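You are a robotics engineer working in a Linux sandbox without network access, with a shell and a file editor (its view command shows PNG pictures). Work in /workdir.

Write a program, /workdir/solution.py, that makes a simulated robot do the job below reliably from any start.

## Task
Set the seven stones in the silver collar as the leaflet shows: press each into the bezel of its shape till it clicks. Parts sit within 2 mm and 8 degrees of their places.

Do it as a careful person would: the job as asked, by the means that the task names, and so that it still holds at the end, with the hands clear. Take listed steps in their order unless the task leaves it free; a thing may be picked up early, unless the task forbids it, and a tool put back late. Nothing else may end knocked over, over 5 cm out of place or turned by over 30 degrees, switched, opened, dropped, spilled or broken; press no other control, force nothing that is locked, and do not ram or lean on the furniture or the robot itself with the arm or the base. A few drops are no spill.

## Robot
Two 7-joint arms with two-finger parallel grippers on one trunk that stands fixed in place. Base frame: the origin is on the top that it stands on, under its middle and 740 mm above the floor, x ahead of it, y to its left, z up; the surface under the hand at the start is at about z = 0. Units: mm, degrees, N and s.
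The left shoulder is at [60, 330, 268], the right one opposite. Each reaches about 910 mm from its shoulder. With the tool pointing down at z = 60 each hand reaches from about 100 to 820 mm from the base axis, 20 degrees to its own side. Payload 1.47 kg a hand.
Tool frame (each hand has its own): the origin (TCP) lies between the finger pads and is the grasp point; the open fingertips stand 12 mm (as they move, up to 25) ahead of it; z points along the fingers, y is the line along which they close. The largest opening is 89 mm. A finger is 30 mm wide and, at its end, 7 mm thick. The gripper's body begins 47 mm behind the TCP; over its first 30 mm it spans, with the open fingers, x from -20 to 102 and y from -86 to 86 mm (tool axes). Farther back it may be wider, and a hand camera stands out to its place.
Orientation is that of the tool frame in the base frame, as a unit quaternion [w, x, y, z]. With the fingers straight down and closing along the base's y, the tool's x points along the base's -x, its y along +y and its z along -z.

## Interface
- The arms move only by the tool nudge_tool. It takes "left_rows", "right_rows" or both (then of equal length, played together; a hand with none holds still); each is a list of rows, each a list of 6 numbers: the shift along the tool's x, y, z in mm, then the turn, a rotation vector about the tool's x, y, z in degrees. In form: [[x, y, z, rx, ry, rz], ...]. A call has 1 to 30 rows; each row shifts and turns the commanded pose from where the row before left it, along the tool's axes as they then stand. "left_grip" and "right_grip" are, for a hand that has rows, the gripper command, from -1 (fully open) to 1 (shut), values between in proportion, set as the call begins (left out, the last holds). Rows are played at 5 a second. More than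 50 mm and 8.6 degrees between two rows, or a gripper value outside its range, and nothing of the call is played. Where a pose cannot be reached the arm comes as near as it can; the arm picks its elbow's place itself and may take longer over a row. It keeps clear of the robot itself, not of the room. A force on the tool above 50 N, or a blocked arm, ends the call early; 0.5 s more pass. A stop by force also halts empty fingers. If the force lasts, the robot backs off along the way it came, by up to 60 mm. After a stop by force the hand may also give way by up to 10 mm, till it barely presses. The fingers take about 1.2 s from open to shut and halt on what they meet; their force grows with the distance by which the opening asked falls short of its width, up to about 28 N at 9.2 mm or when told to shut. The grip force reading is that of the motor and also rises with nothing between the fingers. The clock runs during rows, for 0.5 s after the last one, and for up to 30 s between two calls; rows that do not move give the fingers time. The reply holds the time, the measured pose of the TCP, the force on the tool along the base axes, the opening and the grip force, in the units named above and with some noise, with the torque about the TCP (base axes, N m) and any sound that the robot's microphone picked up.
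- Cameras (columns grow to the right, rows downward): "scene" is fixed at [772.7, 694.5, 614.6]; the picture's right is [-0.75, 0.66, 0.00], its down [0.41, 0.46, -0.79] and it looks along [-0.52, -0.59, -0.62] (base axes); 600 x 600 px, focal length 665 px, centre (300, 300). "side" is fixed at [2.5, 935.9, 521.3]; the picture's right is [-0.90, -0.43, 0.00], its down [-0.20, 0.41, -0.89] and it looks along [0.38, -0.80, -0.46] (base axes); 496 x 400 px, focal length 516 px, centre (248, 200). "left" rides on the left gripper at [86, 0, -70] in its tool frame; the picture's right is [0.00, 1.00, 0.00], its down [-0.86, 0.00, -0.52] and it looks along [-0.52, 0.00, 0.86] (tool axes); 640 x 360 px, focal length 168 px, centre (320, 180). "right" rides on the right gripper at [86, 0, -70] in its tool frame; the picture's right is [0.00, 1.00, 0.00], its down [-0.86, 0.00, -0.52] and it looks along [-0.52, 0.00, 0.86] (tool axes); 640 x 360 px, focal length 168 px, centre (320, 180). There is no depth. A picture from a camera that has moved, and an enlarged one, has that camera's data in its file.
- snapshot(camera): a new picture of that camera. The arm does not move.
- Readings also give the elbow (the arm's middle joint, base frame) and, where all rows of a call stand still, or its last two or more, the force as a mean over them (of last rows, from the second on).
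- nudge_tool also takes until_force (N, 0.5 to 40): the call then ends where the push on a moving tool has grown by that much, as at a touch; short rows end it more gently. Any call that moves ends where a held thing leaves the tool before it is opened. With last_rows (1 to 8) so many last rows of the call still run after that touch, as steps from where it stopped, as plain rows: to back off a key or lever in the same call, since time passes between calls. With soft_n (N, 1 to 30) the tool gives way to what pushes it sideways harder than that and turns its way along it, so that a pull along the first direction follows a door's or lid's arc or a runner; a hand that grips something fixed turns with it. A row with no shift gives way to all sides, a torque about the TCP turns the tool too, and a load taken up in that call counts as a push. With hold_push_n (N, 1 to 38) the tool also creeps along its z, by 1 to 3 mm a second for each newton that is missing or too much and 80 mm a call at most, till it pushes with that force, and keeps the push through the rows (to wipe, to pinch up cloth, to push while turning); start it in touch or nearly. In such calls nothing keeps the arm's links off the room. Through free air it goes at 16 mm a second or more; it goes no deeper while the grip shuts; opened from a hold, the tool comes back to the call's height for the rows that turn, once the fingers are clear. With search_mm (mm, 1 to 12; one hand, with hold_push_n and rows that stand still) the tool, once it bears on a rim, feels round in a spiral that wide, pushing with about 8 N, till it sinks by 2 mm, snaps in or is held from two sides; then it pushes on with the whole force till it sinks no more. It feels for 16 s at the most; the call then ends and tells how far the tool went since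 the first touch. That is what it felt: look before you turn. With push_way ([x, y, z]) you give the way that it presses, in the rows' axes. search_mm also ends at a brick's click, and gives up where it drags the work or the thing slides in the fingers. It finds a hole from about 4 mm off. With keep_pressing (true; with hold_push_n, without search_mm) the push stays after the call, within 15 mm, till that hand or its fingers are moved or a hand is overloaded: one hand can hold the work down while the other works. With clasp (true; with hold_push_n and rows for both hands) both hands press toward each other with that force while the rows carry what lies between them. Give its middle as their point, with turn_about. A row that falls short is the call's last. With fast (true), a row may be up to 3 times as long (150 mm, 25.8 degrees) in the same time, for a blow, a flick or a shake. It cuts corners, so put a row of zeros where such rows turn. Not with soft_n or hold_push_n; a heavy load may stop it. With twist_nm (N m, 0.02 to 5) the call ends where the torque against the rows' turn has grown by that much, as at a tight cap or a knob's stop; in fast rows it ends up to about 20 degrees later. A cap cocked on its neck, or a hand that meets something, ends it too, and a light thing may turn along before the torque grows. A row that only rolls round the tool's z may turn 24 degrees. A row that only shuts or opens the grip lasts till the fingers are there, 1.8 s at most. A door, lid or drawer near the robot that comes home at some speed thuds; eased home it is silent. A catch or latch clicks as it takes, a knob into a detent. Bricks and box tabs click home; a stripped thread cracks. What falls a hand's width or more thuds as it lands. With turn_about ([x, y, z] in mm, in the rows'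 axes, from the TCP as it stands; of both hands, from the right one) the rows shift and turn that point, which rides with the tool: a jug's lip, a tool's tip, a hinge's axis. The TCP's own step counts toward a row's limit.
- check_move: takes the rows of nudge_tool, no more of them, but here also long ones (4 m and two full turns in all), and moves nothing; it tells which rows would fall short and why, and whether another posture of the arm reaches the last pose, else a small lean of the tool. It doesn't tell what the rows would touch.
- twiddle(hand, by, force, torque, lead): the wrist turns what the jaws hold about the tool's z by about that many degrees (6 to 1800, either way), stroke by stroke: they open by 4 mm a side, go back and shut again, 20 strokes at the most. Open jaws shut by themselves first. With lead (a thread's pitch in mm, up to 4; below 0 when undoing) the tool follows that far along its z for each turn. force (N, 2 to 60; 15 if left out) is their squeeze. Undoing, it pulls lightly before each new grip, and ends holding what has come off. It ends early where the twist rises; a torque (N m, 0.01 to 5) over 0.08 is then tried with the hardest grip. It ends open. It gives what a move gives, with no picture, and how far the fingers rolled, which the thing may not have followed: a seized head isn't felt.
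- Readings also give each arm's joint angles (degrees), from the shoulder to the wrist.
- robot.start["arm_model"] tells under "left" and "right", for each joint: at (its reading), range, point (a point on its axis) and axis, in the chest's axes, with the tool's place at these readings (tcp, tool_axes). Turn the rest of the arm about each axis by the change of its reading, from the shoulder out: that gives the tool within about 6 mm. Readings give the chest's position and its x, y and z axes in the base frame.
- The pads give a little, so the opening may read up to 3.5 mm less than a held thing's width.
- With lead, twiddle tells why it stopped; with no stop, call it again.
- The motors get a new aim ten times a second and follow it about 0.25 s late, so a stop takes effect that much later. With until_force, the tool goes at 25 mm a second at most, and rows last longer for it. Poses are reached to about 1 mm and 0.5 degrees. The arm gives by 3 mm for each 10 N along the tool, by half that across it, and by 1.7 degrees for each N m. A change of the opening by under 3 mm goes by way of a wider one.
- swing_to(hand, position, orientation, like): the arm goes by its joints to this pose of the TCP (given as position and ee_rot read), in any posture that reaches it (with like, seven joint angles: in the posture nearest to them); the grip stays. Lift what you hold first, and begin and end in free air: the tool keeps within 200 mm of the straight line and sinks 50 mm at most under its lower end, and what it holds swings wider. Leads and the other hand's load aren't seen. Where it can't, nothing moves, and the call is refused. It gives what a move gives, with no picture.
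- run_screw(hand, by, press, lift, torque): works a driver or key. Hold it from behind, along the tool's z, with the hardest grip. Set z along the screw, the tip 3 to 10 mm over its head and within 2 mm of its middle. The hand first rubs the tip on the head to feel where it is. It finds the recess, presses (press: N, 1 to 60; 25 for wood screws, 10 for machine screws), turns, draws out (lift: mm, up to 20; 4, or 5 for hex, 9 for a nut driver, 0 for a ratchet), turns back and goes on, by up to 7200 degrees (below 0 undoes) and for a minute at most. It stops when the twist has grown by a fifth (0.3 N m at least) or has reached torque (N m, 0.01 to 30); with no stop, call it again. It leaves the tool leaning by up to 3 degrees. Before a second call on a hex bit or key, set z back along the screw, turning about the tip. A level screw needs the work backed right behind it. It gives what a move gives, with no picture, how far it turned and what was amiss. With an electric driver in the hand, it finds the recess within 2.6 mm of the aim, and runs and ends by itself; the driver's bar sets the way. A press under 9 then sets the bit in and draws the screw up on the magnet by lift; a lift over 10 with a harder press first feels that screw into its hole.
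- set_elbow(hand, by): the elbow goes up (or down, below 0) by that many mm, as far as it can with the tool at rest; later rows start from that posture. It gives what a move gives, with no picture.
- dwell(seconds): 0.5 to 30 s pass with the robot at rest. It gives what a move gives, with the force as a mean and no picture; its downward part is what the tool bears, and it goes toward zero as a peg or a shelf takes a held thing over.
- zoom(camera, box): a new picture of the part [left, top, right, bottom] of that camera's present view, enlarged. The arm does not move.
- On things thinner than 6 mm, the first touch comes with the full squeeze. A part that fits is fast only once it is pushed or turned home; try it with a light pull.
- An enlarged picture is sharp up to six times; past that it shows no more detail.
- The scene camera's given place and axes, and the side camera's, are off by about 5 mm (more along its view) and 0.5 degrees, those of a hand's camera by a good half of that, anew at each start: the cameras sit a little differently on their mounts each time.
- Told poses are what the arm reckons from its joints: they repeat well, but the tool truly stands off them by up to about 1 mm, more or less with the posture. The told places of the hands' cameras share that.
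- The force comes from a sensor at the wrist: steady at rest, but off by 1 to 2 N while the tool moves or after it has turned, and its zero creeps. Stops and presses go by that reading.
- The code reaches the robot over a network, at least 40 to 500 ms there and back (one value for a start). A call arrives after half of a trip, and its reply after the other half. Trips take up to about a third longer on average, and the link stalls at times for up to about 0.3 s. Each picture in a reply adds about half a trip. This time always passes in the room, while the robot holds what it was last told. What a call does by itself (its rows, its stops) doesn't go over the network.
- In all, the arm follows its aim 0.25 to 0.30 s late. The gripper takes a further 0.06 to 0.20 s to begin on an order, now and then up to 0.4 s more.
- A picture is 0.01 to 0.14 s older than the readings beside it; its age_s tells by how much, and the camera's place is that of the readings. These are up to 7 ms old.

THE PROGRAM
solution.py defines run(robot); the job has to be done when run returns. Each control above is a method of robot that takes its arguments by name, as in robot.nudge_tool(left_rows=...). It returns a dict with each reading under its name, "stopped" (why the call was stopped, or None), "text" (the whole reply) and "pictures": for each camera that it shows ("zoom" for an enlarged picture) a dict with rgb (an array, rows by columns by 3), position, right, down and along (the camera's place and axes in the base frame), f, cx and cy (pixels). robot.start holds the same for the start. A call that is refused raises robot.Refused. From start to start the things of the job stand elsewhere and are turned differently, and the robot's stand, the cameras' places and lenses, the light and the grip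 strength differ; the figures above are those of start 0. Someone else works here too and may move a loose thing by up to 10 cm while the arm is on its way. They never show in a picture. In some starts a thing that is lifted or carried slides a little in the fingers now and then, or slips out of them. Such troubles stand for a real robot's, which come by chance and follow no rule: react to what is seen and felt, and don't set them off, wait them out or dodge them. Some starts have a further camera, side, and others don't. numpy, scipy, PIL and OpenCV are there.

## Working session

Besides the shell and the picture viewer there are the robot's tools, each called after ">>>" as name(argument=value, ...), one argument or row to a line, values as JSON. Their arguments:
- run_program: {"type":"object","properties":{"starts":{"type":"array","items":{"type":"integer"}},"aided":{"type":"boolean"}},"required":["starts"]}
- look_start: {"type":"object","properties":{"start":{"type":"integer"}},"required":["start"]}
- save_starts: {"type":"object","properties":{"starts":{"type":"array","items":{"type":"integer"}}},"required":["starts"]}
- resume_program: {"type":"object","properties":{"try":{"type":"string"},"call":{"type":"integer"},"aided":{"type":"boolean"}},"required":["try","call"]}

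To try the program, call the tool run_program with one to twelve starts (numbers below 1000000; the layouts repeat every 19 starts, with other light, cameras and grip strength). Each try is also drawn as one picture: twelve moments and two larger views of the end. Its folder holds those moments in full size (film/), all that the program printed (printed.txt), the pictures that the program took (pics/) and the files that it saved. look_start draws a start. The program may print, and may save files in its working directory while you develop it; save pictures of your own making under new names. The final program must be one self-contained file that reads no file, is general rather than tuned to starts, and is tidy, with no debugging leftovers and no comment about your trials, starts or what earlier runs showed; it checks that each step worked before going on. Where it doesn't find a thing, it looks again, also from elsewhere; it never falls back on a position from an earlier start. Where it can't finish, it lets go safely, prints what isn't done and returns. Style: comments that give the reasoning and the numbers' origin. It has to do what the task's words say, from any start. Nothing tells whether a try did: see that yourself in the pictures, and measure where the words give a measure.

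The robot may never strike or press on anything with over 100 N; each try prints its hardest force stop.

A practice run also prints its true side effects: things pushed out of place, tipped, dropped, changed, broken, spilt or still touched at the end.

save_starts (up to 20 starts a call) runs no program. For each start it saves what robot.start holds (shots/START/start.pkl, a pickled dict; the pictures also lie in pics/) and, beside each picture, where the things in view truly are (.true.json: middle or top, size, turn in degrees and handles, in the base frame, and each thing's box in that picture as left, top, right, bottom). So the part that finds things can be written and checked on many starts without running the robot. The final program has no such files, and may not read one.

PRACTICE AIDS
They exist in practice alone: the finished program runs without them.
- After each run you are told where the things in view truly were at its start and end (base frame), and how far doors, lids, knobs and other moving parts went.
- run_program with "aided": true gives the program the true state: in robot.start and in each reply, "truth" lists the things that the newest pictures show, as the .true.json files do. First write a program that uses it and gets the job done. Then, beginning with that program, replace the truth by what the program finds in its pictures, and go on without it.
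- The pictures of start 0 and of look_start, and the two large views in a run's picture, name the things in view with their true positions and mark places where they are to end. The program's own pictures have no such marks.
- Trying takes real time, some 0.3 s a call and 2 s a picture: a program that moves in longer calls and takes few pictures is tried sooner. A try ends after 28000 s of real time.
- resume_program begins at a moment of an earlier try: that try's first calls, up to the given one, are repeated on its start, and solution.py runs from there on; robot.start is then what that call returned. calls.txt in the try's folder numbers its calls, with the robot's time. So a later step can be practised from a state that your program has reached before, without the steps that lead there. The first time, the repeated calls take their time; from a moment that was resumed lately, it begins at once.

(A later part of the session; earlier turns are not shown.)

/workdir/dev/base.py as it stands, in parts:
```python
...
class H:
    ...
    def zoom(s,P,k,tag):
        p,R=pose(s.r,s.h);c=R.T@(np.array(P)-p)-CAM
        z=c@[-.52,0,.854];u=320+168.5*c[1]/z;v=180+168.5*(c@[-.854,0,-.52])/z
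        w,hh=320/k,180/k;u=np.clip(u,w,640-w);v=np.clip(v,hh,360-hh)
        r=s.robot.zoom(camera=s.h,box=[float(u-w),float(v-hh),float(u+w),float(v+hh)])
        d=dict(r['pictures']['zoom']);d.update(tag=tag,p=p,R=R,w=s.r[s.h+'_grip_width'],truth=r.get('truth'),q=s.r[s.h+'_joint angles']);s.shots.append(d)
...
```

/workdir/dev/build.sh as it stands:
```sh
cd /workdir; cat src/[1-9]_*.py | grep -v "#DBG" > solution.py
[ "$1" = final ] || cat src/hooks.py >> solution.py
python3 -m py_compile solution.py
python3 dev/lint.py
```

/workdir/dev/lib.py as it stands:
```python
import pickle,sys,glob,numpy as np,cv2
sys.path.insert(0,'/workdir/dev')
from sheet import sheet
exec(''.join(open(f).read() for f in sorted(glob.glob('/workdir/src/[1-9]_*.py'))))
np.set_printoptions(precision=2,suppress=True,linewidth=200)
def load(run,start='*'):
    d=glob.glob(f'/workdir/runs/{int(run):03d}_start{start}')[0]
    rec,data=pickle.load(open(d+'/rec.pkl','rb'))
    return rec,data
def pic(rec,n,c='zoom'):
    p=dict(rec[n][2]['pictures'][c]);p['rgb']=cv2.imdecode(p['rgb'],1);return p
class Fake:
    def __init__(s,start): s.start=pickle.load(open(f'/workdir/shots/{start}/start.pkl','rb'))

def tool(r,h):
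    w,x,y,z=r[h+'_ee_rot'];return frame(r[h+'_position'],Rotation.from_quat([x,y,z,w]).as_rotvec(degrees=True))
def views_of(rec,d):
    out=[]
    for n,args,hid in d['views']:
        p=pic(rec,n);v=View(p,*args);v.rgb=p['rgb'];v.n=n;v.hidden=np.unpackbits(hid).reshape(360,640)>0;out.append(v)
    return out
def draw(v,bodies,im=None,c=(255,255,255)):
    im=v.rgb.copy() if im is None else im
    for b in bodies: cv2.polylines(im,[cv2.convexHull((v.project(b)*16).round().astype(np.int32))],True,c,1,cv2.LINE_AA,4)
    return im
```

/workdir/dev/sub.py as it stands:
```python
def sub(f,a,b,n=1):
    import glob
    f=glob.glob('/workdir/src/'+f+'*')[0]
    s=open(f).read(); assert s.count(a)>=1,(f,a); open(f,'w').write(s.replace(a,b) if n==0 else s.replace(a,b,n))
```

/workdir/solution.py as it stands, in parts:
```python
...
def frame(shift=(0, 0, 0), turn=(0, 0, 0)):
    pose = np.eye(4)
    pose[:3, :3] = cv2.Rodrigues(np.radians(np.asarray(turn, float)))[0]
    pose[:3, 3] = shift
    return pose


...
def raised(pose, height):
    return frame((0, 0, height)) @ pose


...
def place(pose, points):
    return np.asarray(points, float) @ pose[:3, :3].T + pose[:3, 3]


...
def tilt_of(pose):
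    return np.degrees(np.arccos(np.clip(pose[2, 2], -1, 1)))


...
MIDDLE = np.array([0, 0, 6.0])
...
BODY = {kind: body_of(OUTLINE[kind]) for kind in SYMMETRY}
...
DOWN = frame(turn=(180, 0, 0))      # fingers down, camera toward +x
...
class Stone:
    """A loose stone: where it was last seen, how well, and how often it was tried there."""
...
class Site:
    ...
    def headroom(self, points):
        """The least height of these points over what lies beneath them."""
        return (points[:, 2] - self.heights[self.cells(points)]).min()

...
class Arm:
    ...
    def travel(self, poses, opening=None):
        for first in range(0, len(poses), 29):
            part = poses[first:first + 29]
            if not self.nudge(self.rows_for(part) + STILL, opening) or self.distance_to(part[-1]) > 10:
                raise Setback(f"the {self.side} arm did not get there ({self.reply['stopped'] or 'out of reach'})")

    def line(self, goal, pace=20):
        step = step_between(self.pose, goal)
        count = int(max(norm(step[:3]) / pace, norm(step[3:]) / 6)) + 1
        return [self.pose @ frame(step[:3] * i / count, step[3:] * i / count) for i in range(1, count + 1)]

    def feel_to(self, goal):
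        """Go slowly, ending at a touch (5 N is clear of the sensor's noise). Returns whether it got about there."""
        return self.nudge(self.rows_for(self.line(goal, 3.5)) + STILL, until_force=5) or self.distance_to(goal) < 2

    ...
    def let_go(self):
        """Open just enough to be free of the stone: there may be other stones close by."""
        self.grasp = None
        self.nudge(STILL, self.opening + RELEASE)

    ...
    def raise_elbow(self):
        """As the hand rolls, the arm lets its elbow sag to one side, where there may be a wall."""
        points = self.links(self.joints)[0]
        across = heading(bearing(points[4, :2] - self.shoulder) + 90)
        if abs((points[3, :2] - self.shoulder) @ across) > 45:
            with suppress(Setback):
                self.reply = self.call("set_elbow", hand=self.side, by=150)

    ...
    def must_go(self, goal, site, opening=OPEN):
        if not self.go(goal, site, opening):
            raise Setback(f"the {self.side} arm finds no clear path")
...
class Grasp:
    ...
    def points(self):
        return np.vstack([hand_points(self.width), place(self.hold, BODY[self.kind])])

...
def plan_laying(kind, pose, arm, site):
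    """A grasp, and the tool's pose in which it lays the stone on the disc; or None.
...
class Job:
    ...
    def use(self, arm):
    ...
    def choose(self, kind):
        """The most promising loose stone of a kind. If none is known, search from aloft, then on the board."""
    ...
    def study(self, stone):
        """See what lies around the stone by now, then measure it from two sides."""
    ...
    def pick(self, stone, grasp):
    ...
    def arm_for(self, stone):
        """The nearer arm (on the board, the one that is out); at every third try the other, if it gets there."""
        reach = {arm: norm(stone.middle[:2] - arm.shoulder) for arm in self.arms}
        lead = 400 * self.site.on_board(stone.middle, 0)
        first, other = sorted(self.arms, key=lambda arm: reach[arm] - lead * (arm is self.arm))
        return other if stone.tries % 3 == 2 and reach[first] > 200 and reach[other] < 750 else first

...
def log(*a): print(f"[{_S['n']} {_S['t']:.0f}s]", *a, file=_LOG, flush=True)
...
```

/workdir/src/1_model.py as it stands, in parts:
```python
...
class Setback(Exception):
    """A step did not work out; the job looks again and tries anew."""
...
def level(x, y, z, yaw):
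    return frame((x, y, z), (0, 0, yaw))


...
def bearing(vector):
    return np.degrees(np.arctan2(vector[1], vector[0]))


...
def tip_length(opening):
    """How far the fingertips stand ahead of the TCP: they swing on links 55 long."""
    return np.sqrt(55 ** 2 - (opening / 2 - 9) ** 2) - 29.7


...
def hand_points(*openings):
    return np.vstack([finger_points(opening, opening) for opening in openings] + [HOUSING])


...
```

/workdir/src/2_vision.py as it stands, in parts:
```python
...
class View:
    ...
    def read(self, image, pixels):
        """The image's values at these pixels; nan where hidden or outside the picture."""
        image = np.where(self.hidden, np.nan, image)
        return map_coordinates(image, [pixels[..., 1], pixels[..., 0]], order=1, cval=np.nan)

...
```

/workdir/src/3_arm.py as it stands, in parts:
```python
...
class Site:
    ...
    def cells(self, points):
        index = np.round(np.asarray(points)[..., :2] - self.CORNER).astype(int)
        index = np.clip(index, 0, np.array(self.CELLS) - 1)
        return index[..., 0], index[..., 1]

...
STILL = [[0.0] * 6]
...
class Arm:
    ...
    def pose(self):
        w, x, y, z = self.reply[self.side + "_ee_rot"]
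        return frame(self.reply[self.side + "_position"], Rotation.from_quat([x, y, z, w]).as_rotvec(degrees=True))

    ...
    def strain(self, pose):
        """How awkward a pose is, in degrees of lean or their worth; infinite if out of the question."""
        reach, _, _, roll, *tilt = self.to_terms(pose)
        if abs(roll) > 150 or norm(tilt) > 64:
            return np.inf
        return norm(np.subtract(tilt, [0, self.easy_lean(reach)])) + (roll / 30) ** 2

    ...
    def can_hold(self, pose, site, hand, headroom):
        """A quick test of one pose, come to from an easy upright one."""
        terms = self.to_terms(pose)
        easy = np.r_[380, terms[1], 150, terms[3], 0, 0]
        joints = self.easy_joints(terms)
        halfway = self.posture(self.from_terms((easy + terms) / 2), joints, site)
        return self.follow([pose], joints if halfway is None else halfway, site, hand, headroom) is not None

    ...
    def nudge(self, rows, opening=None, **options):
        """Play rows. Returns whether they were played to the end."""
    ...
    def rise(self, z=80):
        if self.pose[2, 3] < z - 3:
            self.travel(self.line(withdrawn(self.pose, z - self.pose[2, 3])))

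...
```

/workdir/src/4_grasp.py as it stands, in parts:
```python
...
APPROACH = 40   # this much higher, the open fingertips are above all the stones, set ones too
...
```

```bash
cd /workdir; dev/st 16 5 | head -24 | cut -c1-200; dev/lg 16 5 35 100 | grep -v "stones\|RECHECK\|STONE\|PLAN" | cut -c1-170
```

```text
[47 196s] STONE teardrop [214.31 -30.5 6.23] yaw 83.7 tilt 179.4 | err [-0.69 0.5 0.23] dyaw -179.3 T 180
[47 196s] PLAN set right None
[48 196s] PLAN lay right ( w 26.9 open 36.9 tt 29
[52 202s] RE -0.5 teardrop [214.53 -30.2 6.23] yaw 84.3 tilt 179.4 | err [-0.47 0.8 0.23] dyaw -178.7 T 180) 0.97
[70 231s] STONE teardrop [395.77 66.34 38.36] yaw -8.3 tilt 88.6 | err [-0.23 0.34 0.36] dyaw 87.7 T 90
[70 231s] PLAN set right None
[71 231s] PLAN lay right ( w 34.2 open 44.2 tt 4
[75 238s] RE -0.5 teardrop [395.71 66.42 38.32] yaw -8.4 tilt 88.6 | err [-0.29 0.42 0.32] dyaw 87.6 T 90) 0.77
[96 278s] STONE teardrop [383.71 69.92 33.5 ] yaw -46.1 tilt 0.0 | err [-1.29 -0.08 0.5 ] dyaw -0.1 T 0
[97 278s] PLAN set right ( w 26.9 open 36.9 tt 0, 0, roll, 54)
[101 283s] RE 0.5 teardrop [383.95 70.06 33.5 ] yaw -45.6 tilt 0.0 | err [-1.05 0.06 0.5 ] dyaw 0.4 T 0) 1.0
[108 294s] RE 0.7 teardrop [317.1 58.21 52.51] yaw 0.2 tilt 0.3 | err [-0.9 -0.79 0.51] dyaw 2.2 T 0) 0.82
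[118 310s] SET teardrop 0
[130 330s] STONE oval [489.6 324.12 11.3 ] yaw 14.2 tilt 0.0 | err [-0.4 1.12 0.3 ] dyaw 0.2 T 0
[131 330s] PLAN set left ( w 19.9 open 29.9 tt 0, 1, roll, 15)
[135 336s] RE -0.3 oval [489.5 324.04 11.3 ] yaw 13.9 tilt 0.0 | err [-0.5 1.04 0.3 ] dyaw -0.1 T 0) 0.8
[142 349s] RE -0.0 oval [283.82 111.09 52.4 ] yaw 0.6 tilt 0.1 | err [-1.18 0.09 -0.6 ] dyaw -0.4 T 0) 0.94
[153 367s] SET oval 1
[164 383s] STONE oval [ 459.89 -137.34 6.3 ] yaw 139.2 tilt 0.0 | err [-1.11 -0.34 0.3 ] dyaw -0.8 T 0
[165 383s] PLAN set right ( w 19.9 open 29.9 tt 0, 2, roll, -66)
[170 392s] RE -1.3 oval [ 459.55 -136.94 6.3 ] yaw -42.1 tilt 0.0 | err [-1.45 0.06 0.3 ] dyaw -2.1 T 0) 0.91
[177 404s] RE 0.0 oval [286.39 29.92 52.81] yaw -0.4 tilt 0.2 | err [-0.61 -0.08 -0.19] dyaw -2.4 T 0) 1.0
[187 421s] SET oval 2
[194 428s] STONE square [ 336.05 -127.13 11.3 ] yaw 11.5 tilt 0.0 | err [-0.95 -0.13 0.3 ] dyaw -0.5 T 0
[35 174s] gold [ 0.69 0.8 -0.36 -1.76 1.32 2.08 -0.03 0. 0.02] 0.85
[35 174s] calib True left [300.83 70.86 24. ] -0.21 [-1.76 1.32 2.08 -0.03 0. 0.02]
[37 182s] . l 30 {left: -1.0} [345.5, 410.7, 376.1] F [0.4, 0.5, -0.4] w 88.8 q [-30, -35, 9, 123, 5, 91, 54] 
[38 184s] . l 6 {left: -1.0} [314.6, 448.5, 420.4] F [0.1, 0.4, -0.1] w 88.8 q [-41, -35, 10, 116, 6, 99, 83] 
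[39 185s] . set_e r 0 {by: 150} [313.8, -447.6, 419.7] F [0.0, 0.2, -0.3] w 88.4 q [-42, -36, 10, 116, 6, 99, 82] {right: row 1}
[41 190s] . r 19 {right: -1.0} [222.9, -22.0, 78.8] F [0.4, 0.3, -0.1] w 88.4 q [10, -12, 54, 152, 16, 36, 26] 
[44 193s] . set_e r 0 {by: 150} [223.2, -22.0, 79.0] F [0.1, 0.3, -0.3] w 88.4 q [10, -12, 54, 152, 16, 36, 26] {right: row 1}
[46 196s] . r 11 {right: -1.0} [211.8, -13.6, 79.8] F [-0.2, 0.2, -0.1] w 88.4 q [22, -9, 44, 152, 10, 35, -46] 
[49 200s] . r 1 {right: 0.17} [211.8, -13.6, 79.7] F [0.1, 0.2, -0.4] w 36.8 q [22, -9, 44, 152, 10, 35, -46] 
[51 202s] . r 5 {right: 0.17} [210.9, 4.8, 71.9] F [-0.1, 0.3, 0.3] w 36.8 q [28, 22, 47, 124, -28, 72, -6] 
[53 206s] . r 13 {until_force: 5} [212.5, -15.5, 35.6] F [0.1, -0.3, -0.1] w 36.4 q [28, 24, 45, 129, -32, 66, -3] 
[54 208s] . r 3 {until_force: 5} [214.4, -17.7, 30.9] F [0.2, 0.1, -0.1] w 36.4 q [28, 25, 44, 129, -32, 66, -3] 
[55 209s] . r 1 {right: 1.0} [214.4, -17.6, 31.0] F [0.1, 0.0, 0.1] w 26.8 q [28, 25, 44, 129, -32, 66, -3] 
[56 211s] . r 6 [209.4, 8.2, 77.0] F [0.3, -0.1, -0.3] w 26.8 q [29, 22, 47, 123, -28, 73, -6] 
[57 212s] . set_e r 0 {by: 150} [209.6, 8.0, 76.9] F [-0.1, 0.1, -0.2] w 26.8 q [37, 19, 38, 124, -24, 72, -9] {right: row 1}
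[59 216s] . r 13 [390.0, 43.6, 78.3] F [-0.3, 0.2, -2.0] w 26.8 q [-13, 24, 48, 137, 101, 33, -156] 
[60 219s] . r 7 {until_force: 5} [389.2, 43.3, 58.8] F [0.3, -0.7, 1.1] w 26.8 q [-11, 28, 46, 136, 104, 32, -160] {stopp: the force on the tool changed by as much as was
[61 220s] . r 1 {right: 0.28} [388.9, 43.4, 58.6] F [0.2, -0.4, 0.5] w 31.6 q [-11, 28, 46, 136, 104, 32, -160] 
[62 222s] . r 4 [388.4, 7.4, 80.2] F [0.0, -0.2, 0.0] w 31.6 q [-17, 19, 47, 142, 98, 38, -154] 
[63 223s] . set_e r 0 {by: 150} [388.3, 6.5, 79.9] F [-0.3, 0.0, 0.2] w 31.6 q [-5, 16, 34, 142, 100, 43, -154] {right: row 1}
[65 226s] . r 9 {right: -1.0} [388.8, 86.0, 101.6] F [0.3, -0.1, 1.2] w 88.8 q [39, 21, 13, 113, -7, 47, -34] 
[69 231s] . r 12 {right: -1.0} [412.6, 60.6, 99.5] F [0.2, 0.1, 1.3] w 88.8 q [47, 20, 1, 114, 0, 46, 39] 
[72 234s] . r 1 {right: 0.01} [412.7, 60.5, 99.6] F [0.1, 0.2, 1.1] w 44.4 q [47, 20, 1, 114, 0, 46, 39] 
[74 238s] . r 11 {right: 0.01} [398.7, 78.6, 94.3] F [-0.1, -0.4, 1.0] w 44.4 q [39, 24, 13, 109, -8, 51, -26] 
[76 242s] . r 12 {until_force: 5} [396.8, 76.8, 58.9] F [0.1, 0.2, 0.0] w 44.4 q [42, 26, 10, 111, -9, 46, -25] 
[77 243s] . r 3 {until_force: 5} [398.3, 76.7, 54.6] F [-0.3, 0.0, 0.0] w 44.4 q [42, 27, 10, 111, -9, 46, -26] 
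[78 245s] . r 1 {right: 1.0} [398.2, 77.4, 57.5] F [-1.4, -2.0, 5.7] w 30.8 q [42, 27, 10, 110, -9, 47, -26] 
[79 246s] . r 3 [398.4, 77.9, 73.0] F [-0.1, 0.1, -0.3] w 28.4 q [41, 25, 10, 110, -9, 49, -26] 
[81 249s] . r 9 [387.8, 58.2, 76.3] F [-0.2, -0.2, -1.0] w 28.4 q [-37, 70, 81, 139, 61, -12, -140] 
[82 252s] . r 7 {until_force: 5} [387.6, 58.3, 57.9] F [0.0, -0.1, 0.9] w 28.4 q [-37, 74, 79, 139, 58, -14, -141] {stopp: the force on the tool changed by as much as was
[83 254s] . r 1 {right: 0.25} [387.6, 58.3, 57.9] F [-0.1, 0.1, 0.0] w 33.2 q [-37, 74, 79, 139, 58, -14, -141] 
[84 255s] . r 4 [387.1, 20.5, 79.4] F [-0.3, 0.0, -0.3] w 33.2 q [-45, 63, 81, 144, 60, -5, -138] 
[85 258s] . set_e r 0 {by: 150} [387.5, 20.9, 80.1] F [0.1, -0.2, -0.3] w 33.2 q [12, 15, 19, 140, 102, 46, -153] 
[87 264s] . r 28 {right: -1.0} [312.6, -448.4, 419.9] F [0.2, 0.4, 0.7] w 88.8 q [-53, -37, 16, 116, 10, 100, 77] 
[88 266s] . swing r 0 [312.6, -448.1, 419.6] F [0.1, 0.2, 0.2] w 88.8 q [-25, -35, 0, 116, 0, 98, 90] 
[90 272s] . r 21 {right: -1.0} [403.1, 73.5, 102.4] F [0.0, 0.4, 0.8] w 88.8 q [21, 23, 31, 112, -16, 49, 50] 
[93 274s] . set_e r 0 {by: 150} [403.8, 73.4, 103.1] F [0.4, 0.7, 0.8] w 88.8 q [38, 20, 12, 113, -6, 48, 43] {right: row 1}
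[95 278s] . r 12 {right: -1.0} [383.3, 82.4, 98.0] F [0.3, 0.3, 0.6] w 88.8 q [28, 21, 25, 114, -13, 47, -30] 
[98 281s] . r 1 {right: 0.17} [383.3, 82.5, 98.0] F [0.3, 0.3, 0.5] w 37.2 q [28, 21, 25, 114, -13, 47, -30] 
[100 283s] . r 3 {right: 0.17} [387.6, 65.6, 96.8] F [0.0, 0.5, 0.8] w 37.2 q [24, 20, 27, 116, -13, 46, -44] 
```

```bash
cd /workdir/dev; python3 - <<'EOF'
from sub import sub
sub('3','''        self.travel(found[0], None if self.grasp else opening)
        return True
''','''        for part in np.array_split(found[0], len(found[0]) // 10 + 1):
            self.travel(list(part), None if self.grasp else opening)
            self.raise_elbow()
        return True
''')
EOF
cat > flip.py <<'EOF'

_adv = Job.advance; _done = set()
def _flipadv(self, kind):
    site = self.site; n = len(site.filled)
    if n in _done: return _adv(self, kind)
    _done.add(n)
    stone = self.choose(kind); self.use(self.arm_for(stone)); pose = self.study(stone)
    fake = pose @ frame((0, 0, 11)) @ DOWN
    plan = plan_laying(kind, fake, self.arm, site)
    if not plan: return
    g, goal = plan; g.hold = inv(g.tool) @ pose
    self.pick(stone, g)
    goal = goal @ frame((0, 0, 24), (0, np.sign(goal[2, 0]) * (118 - tilt_of(goal @ g.hold)), 0)) @ frame((0, 0, -24))
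    goal = raised(goal, 3 - site.headroom(place(goal, g.points())))
    self.arm.must_go(raised(plan[1], 60), site)
    self.arm.travel(self.arm.line(raised(goal, 20)))
    self.arm.feel_to(goal); log('FLIPPED', tilt_of(goal @ g.hold), place(goal @ g.hold, BODY[kind])[:, 2].min())
    site.stones.append(Stone(kind, np.r_[place(goal @ g.hold, MIDDLE)[:2], 33]))
    self.arm.let_go(); self.arm.travel(self.arm.line(raised(goal, 30))); self.arm.travel(self.arm.line(raised(plan[1], 60)))
Job.advance = _flipadv
EOF
bash build.sh; cat flip.py >> ../solution.py
```

```text
(no output)
```

>>> run_program(
  starts=[12,13],
  aided=true,
)

```text
start 12: the program ran to its end; ended at 1700 s after 1117 calls; force stops 0; side effects: none; picture: runs/017_start12/film.png
truly, at the start (base frame, mm): teardrop stone middle [444.0, -158.0, 6.0], turned 164.0 degrees; oval stone middle [281.0, 216.0, 11.0], turned -59.0 degrees; oval stone middle [394.0, -246.0, 10.0], turned 111.0 degrees; square stone middle [236.0, 412.0, 6.0], turned -84.0 degrees; square stone middle [203.0, 43.0, 6.0], turned 24.0 degrees; round stone middle [246.0, 338.0, 11.0], turned -152.0 degrees; round stone middle [422.0, 276.0, 6.0], turned -121.0 degrees; silver collar middle [363.0, 70.0, 25.0], turned -90.0 degrees; beige stone mat middle [305.0, -207.0, 3.0], turned -63.0 degrees; beige stone mat middle [300.0, 283.0, 3.0], turned -98.0 degrees; leaflet middle [612.0, 90.0, 133.0], turned -90.0 degrees
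truly, at the end (base frame, mm): teardrop stone middle [296.0, 70.0, 31.0], turned -89.0 degrees; oval stone middle [511.0, 123.0, 10.0], turned -11.0 degrees; oval stone middle [310.0, 30.0, 31.0], turned 90.0 degrees; square stone middle [236.0, 412.0, 6.0], turned -84.0 degrees; square stone middle [203.0, 43.0, 6.0], turned 24.0 degrees; round stone middle [246.0, 338.0, 11.0], turned -152.0 degrees; round stone middle [422.0, 276.0, 6.0], turned -121.0 degrees; beige stone mat middle [300.0, 283.0, 3.0], turned -98.0 degrees
Trying again: the teardrop stone is not where it was expected.
Trying again: the teardrop stone is not where it was expected.
Trying again: the teardrop stone is no longer in the fingers.
Trying again: the teardrop stone is not where it was expected.
Trying again: the teardrop stone is not where it was expected.
Trying again: the left arm did not get there (out of reach).
Trying again: the oval stone is not where it was expected.
Trying again: the oval stone is not where it was expected.
Trying again: the oval stone's outline is unclear.
Trying again: the oval stone is no longer in the fingers.
Trying again: the oval stone is not where it was expected.
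Trying again: the left hand finds no grip on the oval stone.
Trying again: the left hand finds no grip on the oval stone.
Trying again: the right hand finds no grip on the oval stone.
Trying again: the left hand finds no grip on the oval stone.
Trying again: the left hand finds no grip on the oval stone.
Trying again: the right hand finds no grip on the oval stone.
Trying again: the left hand finds no grip on the oval stone.
Trying again: the left hand finds no grip on the oval stone.
Trying again: the right hand finds no grip on the oval stone.
Trying again: the left hand finds no grip on the oval stone.
Trying again: the left hand finds no grip on the oval stone.
Trying again: the right hand finds no grip on the oval stone.
Trying again: the left hand finds no grip on the oval stone.
Trying again: the left hand finds no grip on the oval stone.
Trying again: the right hand finds no grip on the oval stone.
Trying again: the left hand finds no grip on the oval stone.
Trying again: the left hand finds no grip on the oval stone.
Trying again: the right hand finds no grip on the oval stone.
Trying again: the left hand finds no grip on the oval stone.
Trying again: the left hand finds no grip on the oval stone.
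Trying again: the right hand finds no grip on the oval stone.
Not done: a oval stone could not be set. Not set: oval, square, square, round, round.

start 13: the program ran to its end; ended at 1701 s after 1285 calls; force stops 0; side effects: none; picture: runs/017_start13/film.png
truly, at the start (base frame, mm): teardrop stone middle [192.0, 61.0, 6.0], turned 94.0 degrees; oval stone middle [379.0, 354.0, 6.0], turned -107.0 degrees; oval stone middle [332.0, -334.0, 10.0], turned -43.0 degrees; square stone middle [302.0, 394.0, 6.0], turned 110.0 degrees; square stone middle [562.0, -252.0, 6.0], turned 58.0 degrees; round stone middle [392.0, 277.0, 11.0], turned -70.0 degrees; round stone middle [449.0, 345.0, 6.0], turned -81.0 degrees; leaflet middle [612.0, 40.0, 133.0], turned -87.0 degrees; beige stone mat middle [356.0, -254.0, 3.0], turned -82.0 degrees; beige stone mat middle [337.0, 240.0, 3.0], turned -97.0 degrees; silver collar middle [363.0, 20.0, 25.0], turned -90.0 degrees; green stock tub middle [681.0, 420.0, 35.0], turned -90.0 degrees
truly, at the end (base frame, mm): teardrop stone middle [297.0, 24.0, 31.0], turned -91.0 degrees; oval stone middle [313.0, 64.0, 31.0], turned -93.0 degrees; oval stone middle [309.0, -18.0, 31.0], turned -97.0 degrees; square stone middle [342.0, 89.0, 31.0], turned -92.0 degrees; square stone middle [336.0, -45.0, 31.0], turned -2.0 degrees; round stone middle [367.0, -56.0, 31.0], turned -144.0 degrees; round stone middle [374.0, 97.0, 31.0], turned 16.0 degrees
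Trying again: the teardrop stone is no longer in the fingers.
Trying again: the oval stone is not where it was expected.
Trying again: the square stone is no longer in the fingers.
Trying again: the square stone is not where it was expected.
Trying again: the square stone is no longer in the fingers.
Trying again: the square stone is not where it was expected.
Trying again: the square stone is not where it was expected.
Trying again: the square stone is not where it was expected.
Trying again: the square stone is not where it was expected.
Trying again: the square stone is not where it was expected.
Trying again: the square stone is not where it was expected.
Trying again: the square stone is not where it was expected.
Trying again: the square stone is not where it was expected.
Trying again: the round stone is not where it was expected.
Trying again: the round stone is no longer in the fingers.
Trying again: the round stone is not where it was expected.
Trying again: the round stone is not where it was expected.
Trying again: the round stone is not where it was expected.
Trying again: the round stone's outline is unclear.
All seven stones are set.
```

```bash
cd /workdir; cat dev/st; for s in 12 13; do grep -E "STONE|PLAN lay|SET|FLIP" runs/017_start$s/log.txt | sed -E 's/ +/ /g; s/array//g; s/cpu.*//; s/hold \[[^]]*\]//; s/SETBACK in advance the/!!/; s/np.float64//g; s/\.[0-9]+( |\])/\1/g' | cut -c1-130 | head -$((s==12?42:75)); echo; done
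```

```text
#!/bin/bash
W=170 /workdir/dev/lg $1 $2 | grep -v '\] gold\|calib\|\] goal\|leaflet err' | sed "s/RECHECK ((\([^)]*\)), (\[[^]]*\]),/RE \1/; s/ cpu [0-9.]*//; s/hold \[[^]]*\]//; s/tooltilt/tt/; s/truetilt/T/; s/'//g; s/, (\[.*//; s/check: //; s/ would fall short//; s/; no clear.*//" | cut -c1-125
[65 107s] STONE teardrop [ 444 -158 6 ] yaw -104 tilt 0 | err [ 0 -0 0 ] dyaw 1 truetilt 0 
[66 107s] PLAN lay right (' w 26 open 36 tooltilt 35', ([416.51, 22.64, 31.36, -97.58, 34.69, -4]), ([496 , 48.28, 54.29, 41.69, 3
[83 140s] FLIPPED 118 44.82869213207556
[89 149s] !! teardrop stone is not where it was expected
[97 156s] STONE teardrop [404 91 38] yaw -61 tilt 90 | err [2 1 0] dyaw -90 truetilt 90 
[98 156s] PLAN lay right (' w 34 open 44 tooltilt 5', ([549.23, 50.42, 54.33, -22.14, 2.38, 4]), ([507.41, 50.19, 54 , 24.78, 20.9
[124 194s] STONE teardrop [385 66 33] yaw -74 tilt 178 | err [ 0 -0 0] dyaw 179 truetilt 180 
[125 194s] PLAN lay right (' w 26 open 36 tooltilt 45', ([509.72, 48.96, 58 , -93.73, 45.35, -1]), ([495.79, 48.25, 54.89, 41.72, 
[148 232s] STONE teardrop [394 84 33] yaw 14 tilt 179 | err [ 0 -0 0] dyaw -180 truetilt 180 
[149 232s] PLAN lay right (' w 26 open 36 tooltilt 30', ([543.96, 50.47, 58.27, -21.31, 11.29, 27]), ([497.03, 48.48, 58.07, 41.49
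[172 267s] STONE teardrop [397 63 38] yaw -3 tilt 90 | err [-0 -3 0] dyaw 89 truetilt 90 
[173 267s] PLAN lay right (' w 34 open 44 tooltilt 61', ([510.91, 48.61, 53.31, 37 , 37.76, -47]), ([525.76, 50.84, 54.47, 9.13, -
[195 302s] STONE teardrop [390 76 33] yaw 0 tilt 179 | err [ 0 -0 0] dyaw -179 truetilt 180 
[196 302s] PLAN lay right (' w 26 open 36 tooltilt 30', ([533.27, 49.97, 58.23, -34.56, 16.97, 24]), ([497.03, 48.48, 58.07, 41.49
[279 423s] !! teardrop stone is not where it was expected
[287 430s] STONE teardrop [396 64 38] yaw -3 tilt 89 | err [-0 -2 0] dyaw 90 truetilt 90 
[288 430s] PLAN lay left (' w 34 open 44 tooltilt 4', ([435.62, -39.43, 54.02, -54.66, 4.02, 1]), ([410.99, -37.69, 54.02, -37.34,
[309 461s] STONE teardrop [384 69 33] yaw 63 tilt 179 | err [-0 -0 0] dyaw -179 truetilt 180 
[310 461s] PLAN lay left (' w 26 open 36 tooltilt 30', ([418.33, -37.03, 58.15, 70.24, -27.67, 10]), ([397.55, -40.66, 56.36, 40.6
[332 495s] STONE teardrop [383 71 38] yaw 99 tilt 87 | err [-2 -0 0] dyaw -90 truetilt 90 
[333 495s] PLAN lay left (' w 34 open 44 tooltilt 4', ([ 407.78, -39.73, 54 , -129.58, 3 , 0]), ([417.38, -39.71, 54.02, 84.67, 59
[358 535s] STONE teardrop [384 70 33] yaw -89 tilt 179 | err [ 0 -0 0] dyaw 179 truetilt 180 
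[359 535s] PLAN lay left (' w 26 open 36 tooltilt 30', ([425.57, -39.84, 58.22, -34 , 17.56, 24]), ([398.83, -40.92, 58.07, 40.89,
[381 569s] STONE teardrop [382 63 38] yaw -96 tilt 90 | err [-2 0 0] dyaw 88 truetilt 90 
[382 569s] PLAN lay left (' w 34 open 44 tooltilt 60', ([410.77, -40.46, 53.36, 34.07, 34.63, -49]), ([423.81, -37.36, 54.47, 52.3
[391 588s] !! teardrop stone is no longer in the fingers
[396 594s] !! teardrop stone is not where it was expected
[404 602s] STONE teardrop [372 65 38] yaw -101 tilt 89 | err [ 0 -0 0] dyaw 88 truetilt 90 
[405 602s] PLAN lay left (' w 34 open 44 tooltilt 4', ([418.87, -39.64, 54.24, 29.19, -1.41, 3]), ([417.38, -39.71, 54.02, 84.67, 
[475 705s] !! teardrop stone is not where it was expected
[483 712s] STONE teardrop [389 43 33 ] yaw -86 tilt 0 | err [-0 -0 0 ] dyaw 0 truetilt 0 
[506 748s] SET teardrop 0
[514 756s] STONE oval [280 215 11 ] yaw 30 tilt 0 | err [-0 -0 0 ] dyaw -0 truetilt 0 
[515 756s] PLAN lay left (' w 26 open 36 tooltilt 0', ([246.31, -26.41, 31.85, -63.07, 0. , 0. ]), ([418.86, -38.36, 56.51, -6.68,
[536 828s] !! oval stone is not where it was expected
[544 836s] STONE oval [401 60 33] yaw -31 tilt 179 | err [ 0 -0 0] dyaw -0 truetilt 180 
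[545 836s] PLAN lay left (' w 19 open 29 tooltilt 35', ([445 , -38.17, 57.59, 6 , -3.55, 34]), ([398.74, -40.76, 54.31, 40.73, 35.
[567 869s] STONE oval [399 68 33] yaw -128 tilt 179 | err [ 0 -0 0] dyaw 0 truetilt 180 
[568 869s] PLAN lay left (' w 19 open 29 tooltilt 61', ([428.55, -39.73, 54.71, 90.91, 60.55, 1]), ([434.84, -40.86, 56.88, -49.17
[590 910s] !! oval stone is not where it was expected
[598 917s] STONE ('oval', ([407.66, 70.19, 31. ]), None) 
[598 917s] !! oval stone's outline is unclear

[59 83s] STONE teardrop [191 60 6 ] yaw -175 tilt 0 | err [-0 -0 0 ] dyaw 0 truetilt 0 
[60 83s] PLAN lay left (' w 26 open 36 tooltilt 30', ([ 296. , -65.27, 31.04, -125.44, 24.44, -17]), ([430.53, -45.91, 53.19, 45 ,
[77 116s] FLIPPED 118 54.188227728681454
[88 127s] STONE teardrop [381 21 38] yaw 99 tilt 89 | err [-0 0 0] dyaw 89 truetilt 90 
[89 127s] PLAN lay left (' w 34 open 44 tooltilt 4', ([ 439.18, -44.92, 54.04, -125.33, 3 , -2]), ([447.93, -44 , 54.02, 74.39, 57
[113 161s] STONE teardrop [384 23 33 ] yaw -104 tilt 0 | err [-0 0 0 ] dyaw 0 truetilt 0 
[124 175s] SETBACK in line_up the teardrop stone is no longer in the fingers
[124 175s] !! teardrop stone is no longer in the fingers
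[134 182s] STONE teardrop [336 13 33 ] yaw -58 tilt 0 | err [-0 -0 0 ] dyaw -0 truetilt 0 
[156 211s] SET teardrop 0
[165 220s] STONE oval [378 353 6 ] yaw 162 tilt 0 | err [-0 -0 0 ] dyaw -0 truetilt 0 
[166 220s] PLAN lay left (' w 19 open 29 tooltilt 30', ([327.29, 3.72, 29.64, -21.13, 10.81, 27]), ([432.04, -45.85, 53.24, 45.74,
[179 242s] FLIPPED 117 66.02597420585793
[190 254s] STONE oval [382 7 37] yaw 85 tilt 92 | err [0 0 0] dyaw 88 truetilt 90 
[191 254s] PLAN lay left (' w 28 open 38 tooltilt 13', ([ 447.75, -45 , 59.31, -137.94, 4.05, -12 ]), ([433.78, -43.26, 54.18, -1.
[214 286s] STONE oval [386 21 33 ] yaw 39 tilt 0 | err [-0 -0 0 ] dyaw 0 truetilt 0 
[238 317s] SET oval 1
[254 335s] STONE oval [ 332 -334 10] yaw 42 tilt 22 | err [ 0 -0 0] dyaw -4 truetilt 22 
[255 335s] PLAN lay right (' w 22 open 32 tooltilt 44', ([ 277.34, 0.59, 31.88, -101.29, -41.09, 16]), ([494.97, 44.99, 56.34, -45
[271 364s] FLIPPED 117 37.71314332384779
[282 375s] STONE oval [408 21 33] yaw -149 tilt 179 | err [0 0 0] dyaw 0 truetilt 180 
[283 375s] PLAN lay right (' w 19 open 29 tooltilt 60', ([479.39, 45.77, 54.81, -15.28, -15.84, -58. ]), ([497.79, 48.72, 56.88, 4
[301 403s] !! oval stone is not where it was expected
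[309 409s] STONE oval [371 22 37] yaw -2 tilt 94 | err [0 0 0] dyaw 89 truetilt 90 
[310 409s] PLAN lay right (' w 28 open 38 tooltilt 13', ([ 466 , 47.52, 60.86, -140.72, 13.12, -0]), ([459.46, 46.91, 53.13, -2.02
[336 446s] STONE oval [385 15 33 ] yaw 131 tilt 0 | err [ 0 -0 0 ] dyaw -0 truetilt 0 
[360 483s] SET oval 2
[377 502s] STONE square [301 394 6 ] yaw 64 tilt 0 | err [-0 0 0 ] dyaw -0 truetilt 0 
[378 502s] PLAN lay left (' w 21 open 31 tooltilt 60', ([239.89, 11.78, 26.65, 52.69, 47.72, -36]), ([469.03, -45.53, 56.55, -44.5
[397 535s] !! square stone is not where it was expected
[413 555s] STONE square [ 562 -251 6 ] yaw 13 tilt 0 | err [0 0 0 ] dyaw 0 truetilt 0 
[425 574s] SETBACK in line_up the square stone is no longer in the fingers
[425 574s] !! square stone is no longer in the fingers
[430 578s] !! square stone is not where it was expected
[438 584s] STONE square [ 386 -231 11 ] yaw 24 tilt 0 | err [ 0 -0 0 ] dyaw 0 truetilt 0 
[460 614s] SET square 4
[573 763s] !! square stone is not where it was expected
[628 836s] !! square stone is not where it was expected
[684 910s] !! square stone is not where it was expected
[739 985s] !! square stone is not where it was expected
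[794 1058s] !! square stone is not where it was expected
[851 1135s] !! square stone is not where it was expected
[913 1207s] STONE square [520 90 6 ] yaw 19 tilt 0 | err [-0 0 0 ] dyaw -0 truetilt 0 
[914 1207s] PLAN lay left (' w 24 open 34 tooltilt 0', ([ 519.07, -27.53, 26.91, -147.63, 0. , -0. ]), ([451 , -43.22, 54.11, -3.5
[938 1241s] STONE square [390 18 33 ] yaw 43 tilt 0 | err [-0 -0 0 ] dyaw 0 truetilt 0 
[960 1270s] SET square 3
[968 1276s] STONE round [391 277 11 ] yaw -1 tilt 0 | err [-0 0 0 ] dyaw 0 truetilt 0 
[969 1276s] PLAN lay left (' w 18 open 28 tooltilt 60', ([323.06, -10.86, 31.66, 39.64, 38.28, -46 ]), ([468.51, -45.48, 56.57, -4
[985 1306s] FLIPPED 118 50.204581604489654
[992 1314s] !! round stone is not where it was expected
[1000 1320s] STONE round [393 -34 33 ] yaw 8 tilt 0 | err [-0 -0 0 ] dyaw 0 truetilt 0 
[1022 1348s] SET round 6
[1031 1357s] STONE round [448 344 6 ] yaw -3 tilt 0 | err [-0 -0 0 ] dyaw 0 truetilt 0 
[1032 1357s] PLAN lay left (' w 18 open 28 tooltilt 60', ([375.47, 3 , 26.66, -36.97, -36.08, -47]), ([468.51, -45.48, 56.57, -46.
[1047 1380s] !! round stone is not where it was expected
[1055 1386s] STONE round [523 194 8] yaw 4 tilt 17 | err [-0 0 1] dyaw 0 truetilt 166 
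[1056 1386s] PLAN lay left (' w 18 open 28 tooltilt 62', ([469.72, -17.01, 26.83, 20.93, 24.21, -56]), ([445.34, -43.17, 56.36, -3
[1078 1426s] !! round stone is not where it was expected
[1083 1434s] !! round stone is not where it was expected
[1106 1458s] STONE round [390 20 33] yaw -0 tilt 175 | err [0 0 0] dyaw 0 truetilt 180 
[1107 1458s] PLAN lay right (' w 18 open 28 tooltilt 63', ([468.69, 48.21, 54.45, -51.24, -46.27, -43]), ([496.38, 44.82, 56.38, -
[1130 1492s] STONE ('round', ([391.08, 18.68, 31. ]), None) 
[1130 1492s] !! round stone's outline is unclear
[1219 1606s] STONE round [391 18 36 ] yaw 90 tilt 89 | err [-0 -0 0 ] dyaw 0 truetilt 90 
[1220 1606s] PLAN lay left (' w 18 open 28 tooltilt 12', ([ 451.09, -44.19, 58.71, -134.52, 12.12, -1]), ([436.21, -43.08, 55.65, 
[1254 1661s] STONE round [385 24 33 ] yaw 12 tilt 0 | err [-0 -0 0 ] dyaw 0 truetilt 0 
[1276 1690s] SET round 5
```

View /workdir/runs/017_start12/film.png

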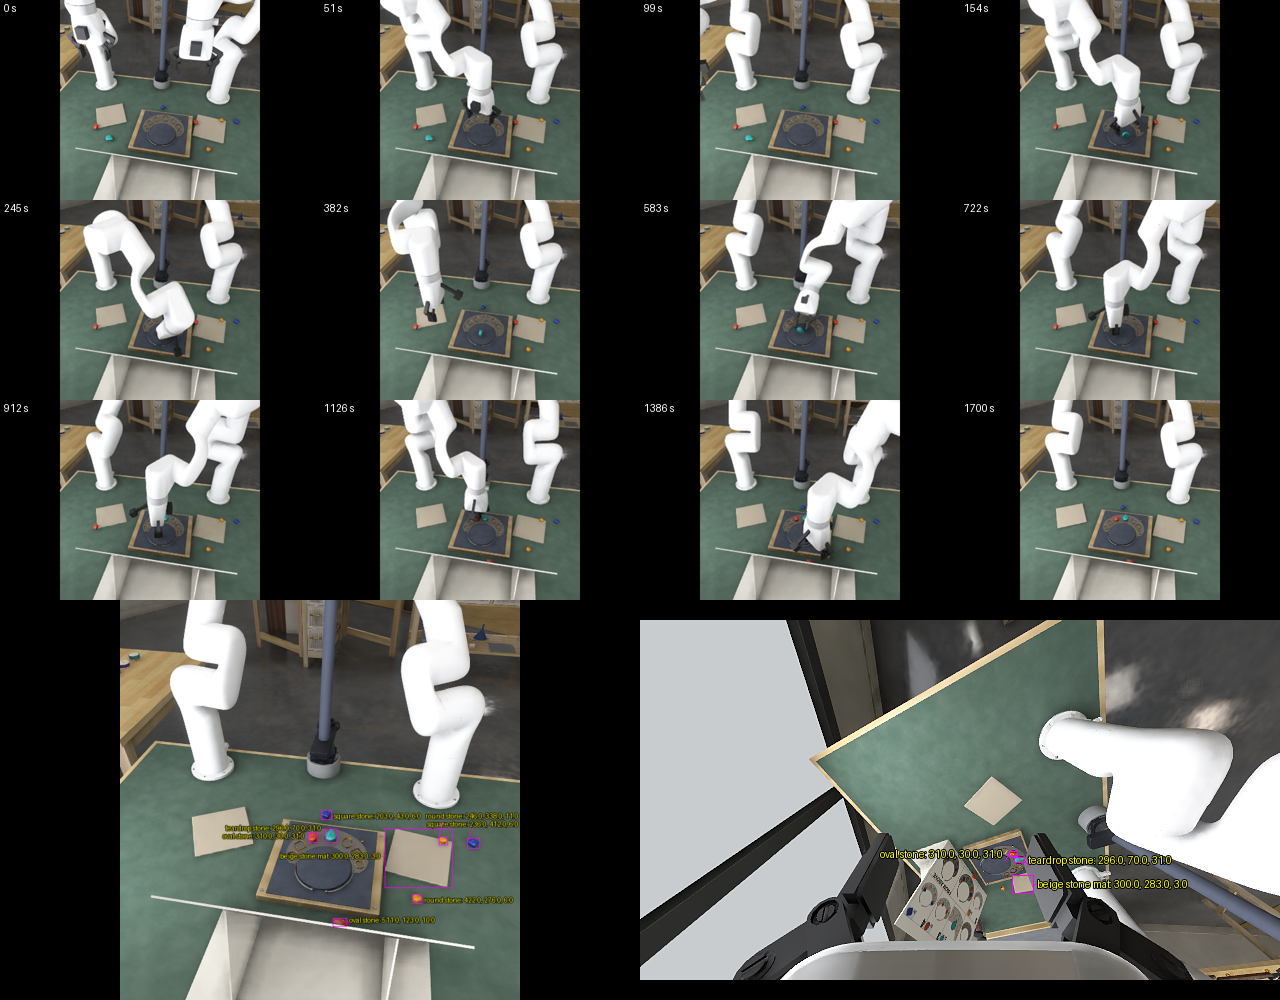

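```bash
cd /workdir; python3 - <<'EOF'
import glob,re
for f in sorted(glob.glob('runs/*/log.txt')):
    L=open(f).read().split('\n')
    for i,l in enumerate(L):
        if 'SETBACK in advance' in l and ('no longer in' in l or 'badly' in l):
            mv=[x for x in L[:i] if ' . ' in x][-2:]
            nx=[x for x in L[i:] if 'STONE' in x][:1]
            g=lambda x:re.sub(r' q .*','',re.sub(r' F \[[^]]*\]','',x)).replace('nudge','').replace('  ','')
            print(f[5:-8],l.split('advance the ')[1][:22],'|',' '.join(map(g,mv)),'|',re.sub(r'\| err.*truetilt','T',nx[0].split('STONE')[1]).split('cpu')[0] if nx else '')
EOF
```

```text
007_start0 round stone is no long | [313 535s].l 1 {'left_grip': 1.0} [188.5, 147.3, 28.1] w 0.0 [314 537s].l 5[188.3, 147.1, 73.5] w 0.0 |  round [209.02 197.52   6.3 ] yaw 13.5 tilt 0.0 T 0 
007_start6 oval stone is no longe | [184 251s].l 1 {'left_grip': 1.0} [310.8, 74.7, 56.1] w 18.8 [185 252s].l 3[310.2, 75.1, 69.9] w 0.0 |  oval [315.6  68.5  30.3] yaw 175.3 tilt 0.0 T 0 
007_start6 round stone sits badly | [376 431s].l 3[367.6, -63.8, 66.0] w 17.6 [378 432s].l 3[347.3, -34.3, 63.2] w 17.6 |  ('round', array([346.61, -26.69,  31.  ]), None) 
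012_start14 teardrop stone is no l | [77 119s].r 3[341.6, -83.3, 75.0] w 26.8 [79 122s].r 11[273.9, -91.9, 76.5] w 0.0 |  teardrop [298.69 -82.99  33.5 ] yaw -33.6 tilt 0.0 T 0 
012_start14 oval stone is no longe | [129 182s].r 6[243.3, -355.9, 80.4] w 28.1 [131 186s].r 16[344.7, -73.9, 77.1] w 0.0 |  oval [ 340.48 -107.36   33.5 ] yaw 122.0 tilt 0.0 T 0 
013_start4 oval stone is no longe | [128 177s]. set_e r 0 {'by': 150} [150.0, -75.4, 75.6] w 20.0 [130 180s].r 7[288.9, -71.6, 75.6] w 0.0 |  oval [ 230.27 -101.56    6.3 ] yaw 112.5 tilt 0.0 T 0 
013_start4 round stone is no long | [291 377s].l 5[427.5, 175.1, 75.3] w 17.6 [293 379s].l 8[366.1, 70.2, 76.0] w 0.0 |  round [422.1  150.63   6.3 ] yaw 2.9 tilt 0.0 T 0 
013_start5 teardrop stone is no l | [57 106s].r 1 {'right_grip': 1.0} [167.2, -22.8, 29.5] w 26.8 [58 108s].r 5[166.9, -22.4, 75.2] w 0.0 |  teardrop [214.38 -30.57   6.23] yaw 83.7 tilt 179.6 T 180 
013_start7 square stone sits badl | [227 345s].r 5[160.3, -45.6, 75.7] w 20.7 [229 348s].r 10[320.9, -114.1, 75.0] w 20.7 |  square [390.91 -30.7   33.5 ] yaw 45.4 tilt 0.0 T 0 
013_start9 oval stone is no longe | [138 214s].l 1 {'left_grip': 1.0} [354.3, 298.8, 38.7] w 0.0 [139 216s].l 5[352.7, 300.0, 36.8] w 0.0 |  oval [351.67 304.34   6.3 ] yaw 15.6 tilt 0.0 T 0 
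017_start12 teardrop stone is no l | [390 586s].l 1 {'left_grip': 1.0} [370.8, 63.9, 53.4] w 34.4 [391 588s].l 5[338.6, 68.2, 72.4] w 0.0 |  teardrop [372.33  65.65  38.34] yaw -101.0 tilt 89.0 T 90 
017_start12 oval stone is no longe | [615 940s].l 3[415.3, 54.6, 78.9] w 27.6 [617 943s].l 9[393.8, 67.1, 106.5] w 0.0 |  oval [510.83 122.23   9.71] yaw 83.8 tilt 126.9 T 122 
017_start13 teardrop stone is no l | [122 172s].l 3[383.7, 18.3, 76.0] w 26.7 [124 175s].l 8[330.7, 9.4, 75.7] w 2.6 |  teardrop [336.66  13.93  33.5 ] yaw -58.3 tilt 0.0 T 0 
017_start13 square stone is no lon | [423 570s].r 5[562.2, -251.9, 75.5] w 20.8 [425 574s].r 11[352.4, -264.5, 75.3] w 0.0 |  square [ 386.44 -231.79   11.3 ] yaw 24.6 tilt 0.0 T 0 
```

```bash
cd /workdir; cat > solution.py <<'EOF'
def run(robot):
    def show(r, t=''):
        s = robot.zoom(camera='right', box=[200, 100, 440, 235])
        tr = [x for x in s['truth'] if 'tear' in x['name']]
        print(t, r['right_position'], r['right_grip_width'], r['right_grasp_force'], r['stopped'], r.get('heard'), tr and (tr[0]['centre'], tr[0]['yaw'], tr[0]['tilt']))
    r = robot.nudge_tool(right_rows=[[0] * 6], right_grip=1 - 2 * 22.9 / 88.9)
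    print(r['right_grip_width'], r['right_grasp_force'])
    show(robot.nudge_tool(right_rows=[[0, 0, -11.4, 0, 0, 0]] * 4 + [[0] * 6]))
    show(robot.dwell(seconds=2))
EOF
```

```text
(no output)
```

>>> resume_program(
  try="013_start5",
  call=56,
  aided=true,
)

```text
start 5: the program ran to its end; ended at 112 s after 5 calls; force stops 0; side effects: none; picture: runs/018_start5/film.png
truly, at the start (base frame, mm): teardrop stone middle [166.0, -27.0, 6.0], turned -24.0 degrees; oval stone middle [490.0, 323.0, 11.0], turned 104.0 degrees; oval stone middle [461.0, -137.0, 6.0], turned -130.0 degrees; square stone middle [150.0, 217.0, 6.0], turned 100.0 degrees; square stone middle [337.0, -127.0, 11.0], turned -33.0 degrees; round stone middle [372.0, 447.0, 6.0], turned -143.0 degrees; round stone middle [361.0, 315.0, 9.0], turned 130.0 degrees; beige stone mat middle [446.0, 310.0, 3.0], turned -119.0 degrees; silver collar middle [363.0, 70.0, 25.0], turned -90.0 degrees; beige stone mat middle [336.0, -173.0, 3.0], turned -87.0 degrees; leaflet middle [630.0, -36.0, 133.0], turned -89.0 degrees; green stock tub middle [681.0, 470.0, 35.0], turned -90.0 degrees
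truly, at the end (base frame, mm): teardrop stone middle [204.0, -26.0, 6.0], turned -160.0 degrees; oval stone middle [490.0, 323.0, 11.0], turned 104.0 degrees; oval stone middle [461.0, -137.0, 6.0], turned -130.0 degrees; square stone middle [150.0, 217.0, 6.0], turned 100.0 degrees; square stone middle [337.0, -127.0, 11.0], turned -33.0 degrees; round stone middle [372.0, 447.0, 6.0], turned -143.0 degrees; round stone middle [361.0, 315.0, 9.0], turned 130.0 degrees; silver collar middle [363.0, 70.0, 25.0], turned -90.0 degrees; beige stone mat middle [336.0, -173.0, 3.0], turned -87.0 degrees; beige stone mat middle [446.0, 310.0, 3.0], turned -119.0 degrees
26.8 9.4
 [167.4, -22.7, 74.7] 22.8 0.1 stopped in row 5 (right hand): the held thing left the tool; the commanded pose is now the measured one None ([204.0, -26.0, 6.0], -160.0, 180)
 [167.4, -22.7, 74.7] 22.8 0.1 None None ([204.0, -26.0, 6.0], -160.0, 180)
```

```bash
cd /workdir/dev; python3 - <<'EOF'
from sub import sub
sub('4','''def spot_on_disc(''','''def plan_tipping(kind, pose, arm, site):
    """Two poses between which the shut fingers push a stone from its side onto its base; or None.

    Touched at two thirds of its height, it topples once that point has gone 9 ahead and 4 up.
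    """
    body = place(pose, BODY[kind])
    foot, height = body[:, 2].min(), np.ptp(body[:, 2])
    middle = level(*body.mean(0)[:2], foot + height * 2 / 3 + tip_length(0), bearing(pose[:, 2]))
    landing = site.heights[site.cells(place(middle, [-height, 0, 0]))]
    if abs(tilt_of(pose) - 90) > 15 or abs(landing - foot) > 7:
        return None
    for hand in sorted((level(0, 0, 0, turn) @ DOWN for turn in (90, -90)), key=lambda hand: arm.strain(middle @ hand)):
        # The dome stands 4 before this middle and a finger is 7 thick, so the stroke begins 5 clear.
        stroke = [middle @ frame(shift) @ hand for shift in ((16, 0, -2), (-4, 0, 4))]
        if all(arm.can_hold(tool, site, hand_points(0), 2) for tool in stroke):
            return stroke
    return None


def spot_on_disc(''')
sub('5','''        elif plan := plan_laying(''','''        elif stone.tries % 3 and (plan := plan_tipping(kind, pose, self.arm, site)):
            self.tip_over(stone, *plan)
        elif plan := plan_laying(''')
sub('5','''    def recover(self):''','''    def tip_over(self, stone, start, end):
        arm = self.arm
        arm.nudge(STILL, 0)
        arm.must_go(raised(start, APPROACH), self.site, 0)
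        if not (arm.feel_to(start) and arm.feel_to(end)):
            raise Setback(f"the {stone.kind} stone does not tip over")
        stone.middle[:2] += (end - start)[:2, 3]
        arm.rise()

    def recover(self):''')
sub('5','into its bezel, or else onto the disc."""','into its bezel, or else onto its base or the disc."""')
sub('5','if max(rounds) > 20:','if max(rounds) > 25:')
sub('5','f"a {kind} stone could not be set"','f"the next {kind} stone could not be set"')
EOF
python3 -c "
from lib import *
for k in BODY: print(k,BODY[k].mean(0))"
sed -i 's/(118 - tilt_of/(106 - tilt_of/; s/goal, 3 - site.headroom/goal, 0 - site.headroom/' flip.py; bash build.sh; cat flip.py >> ../solution.py
```

```text
teardrop [-2.87  0.    9.02]
oval [-0.    0.    9.02]
square [-0.    0.    9.02]
round [-0.   -0.    9.02]
```

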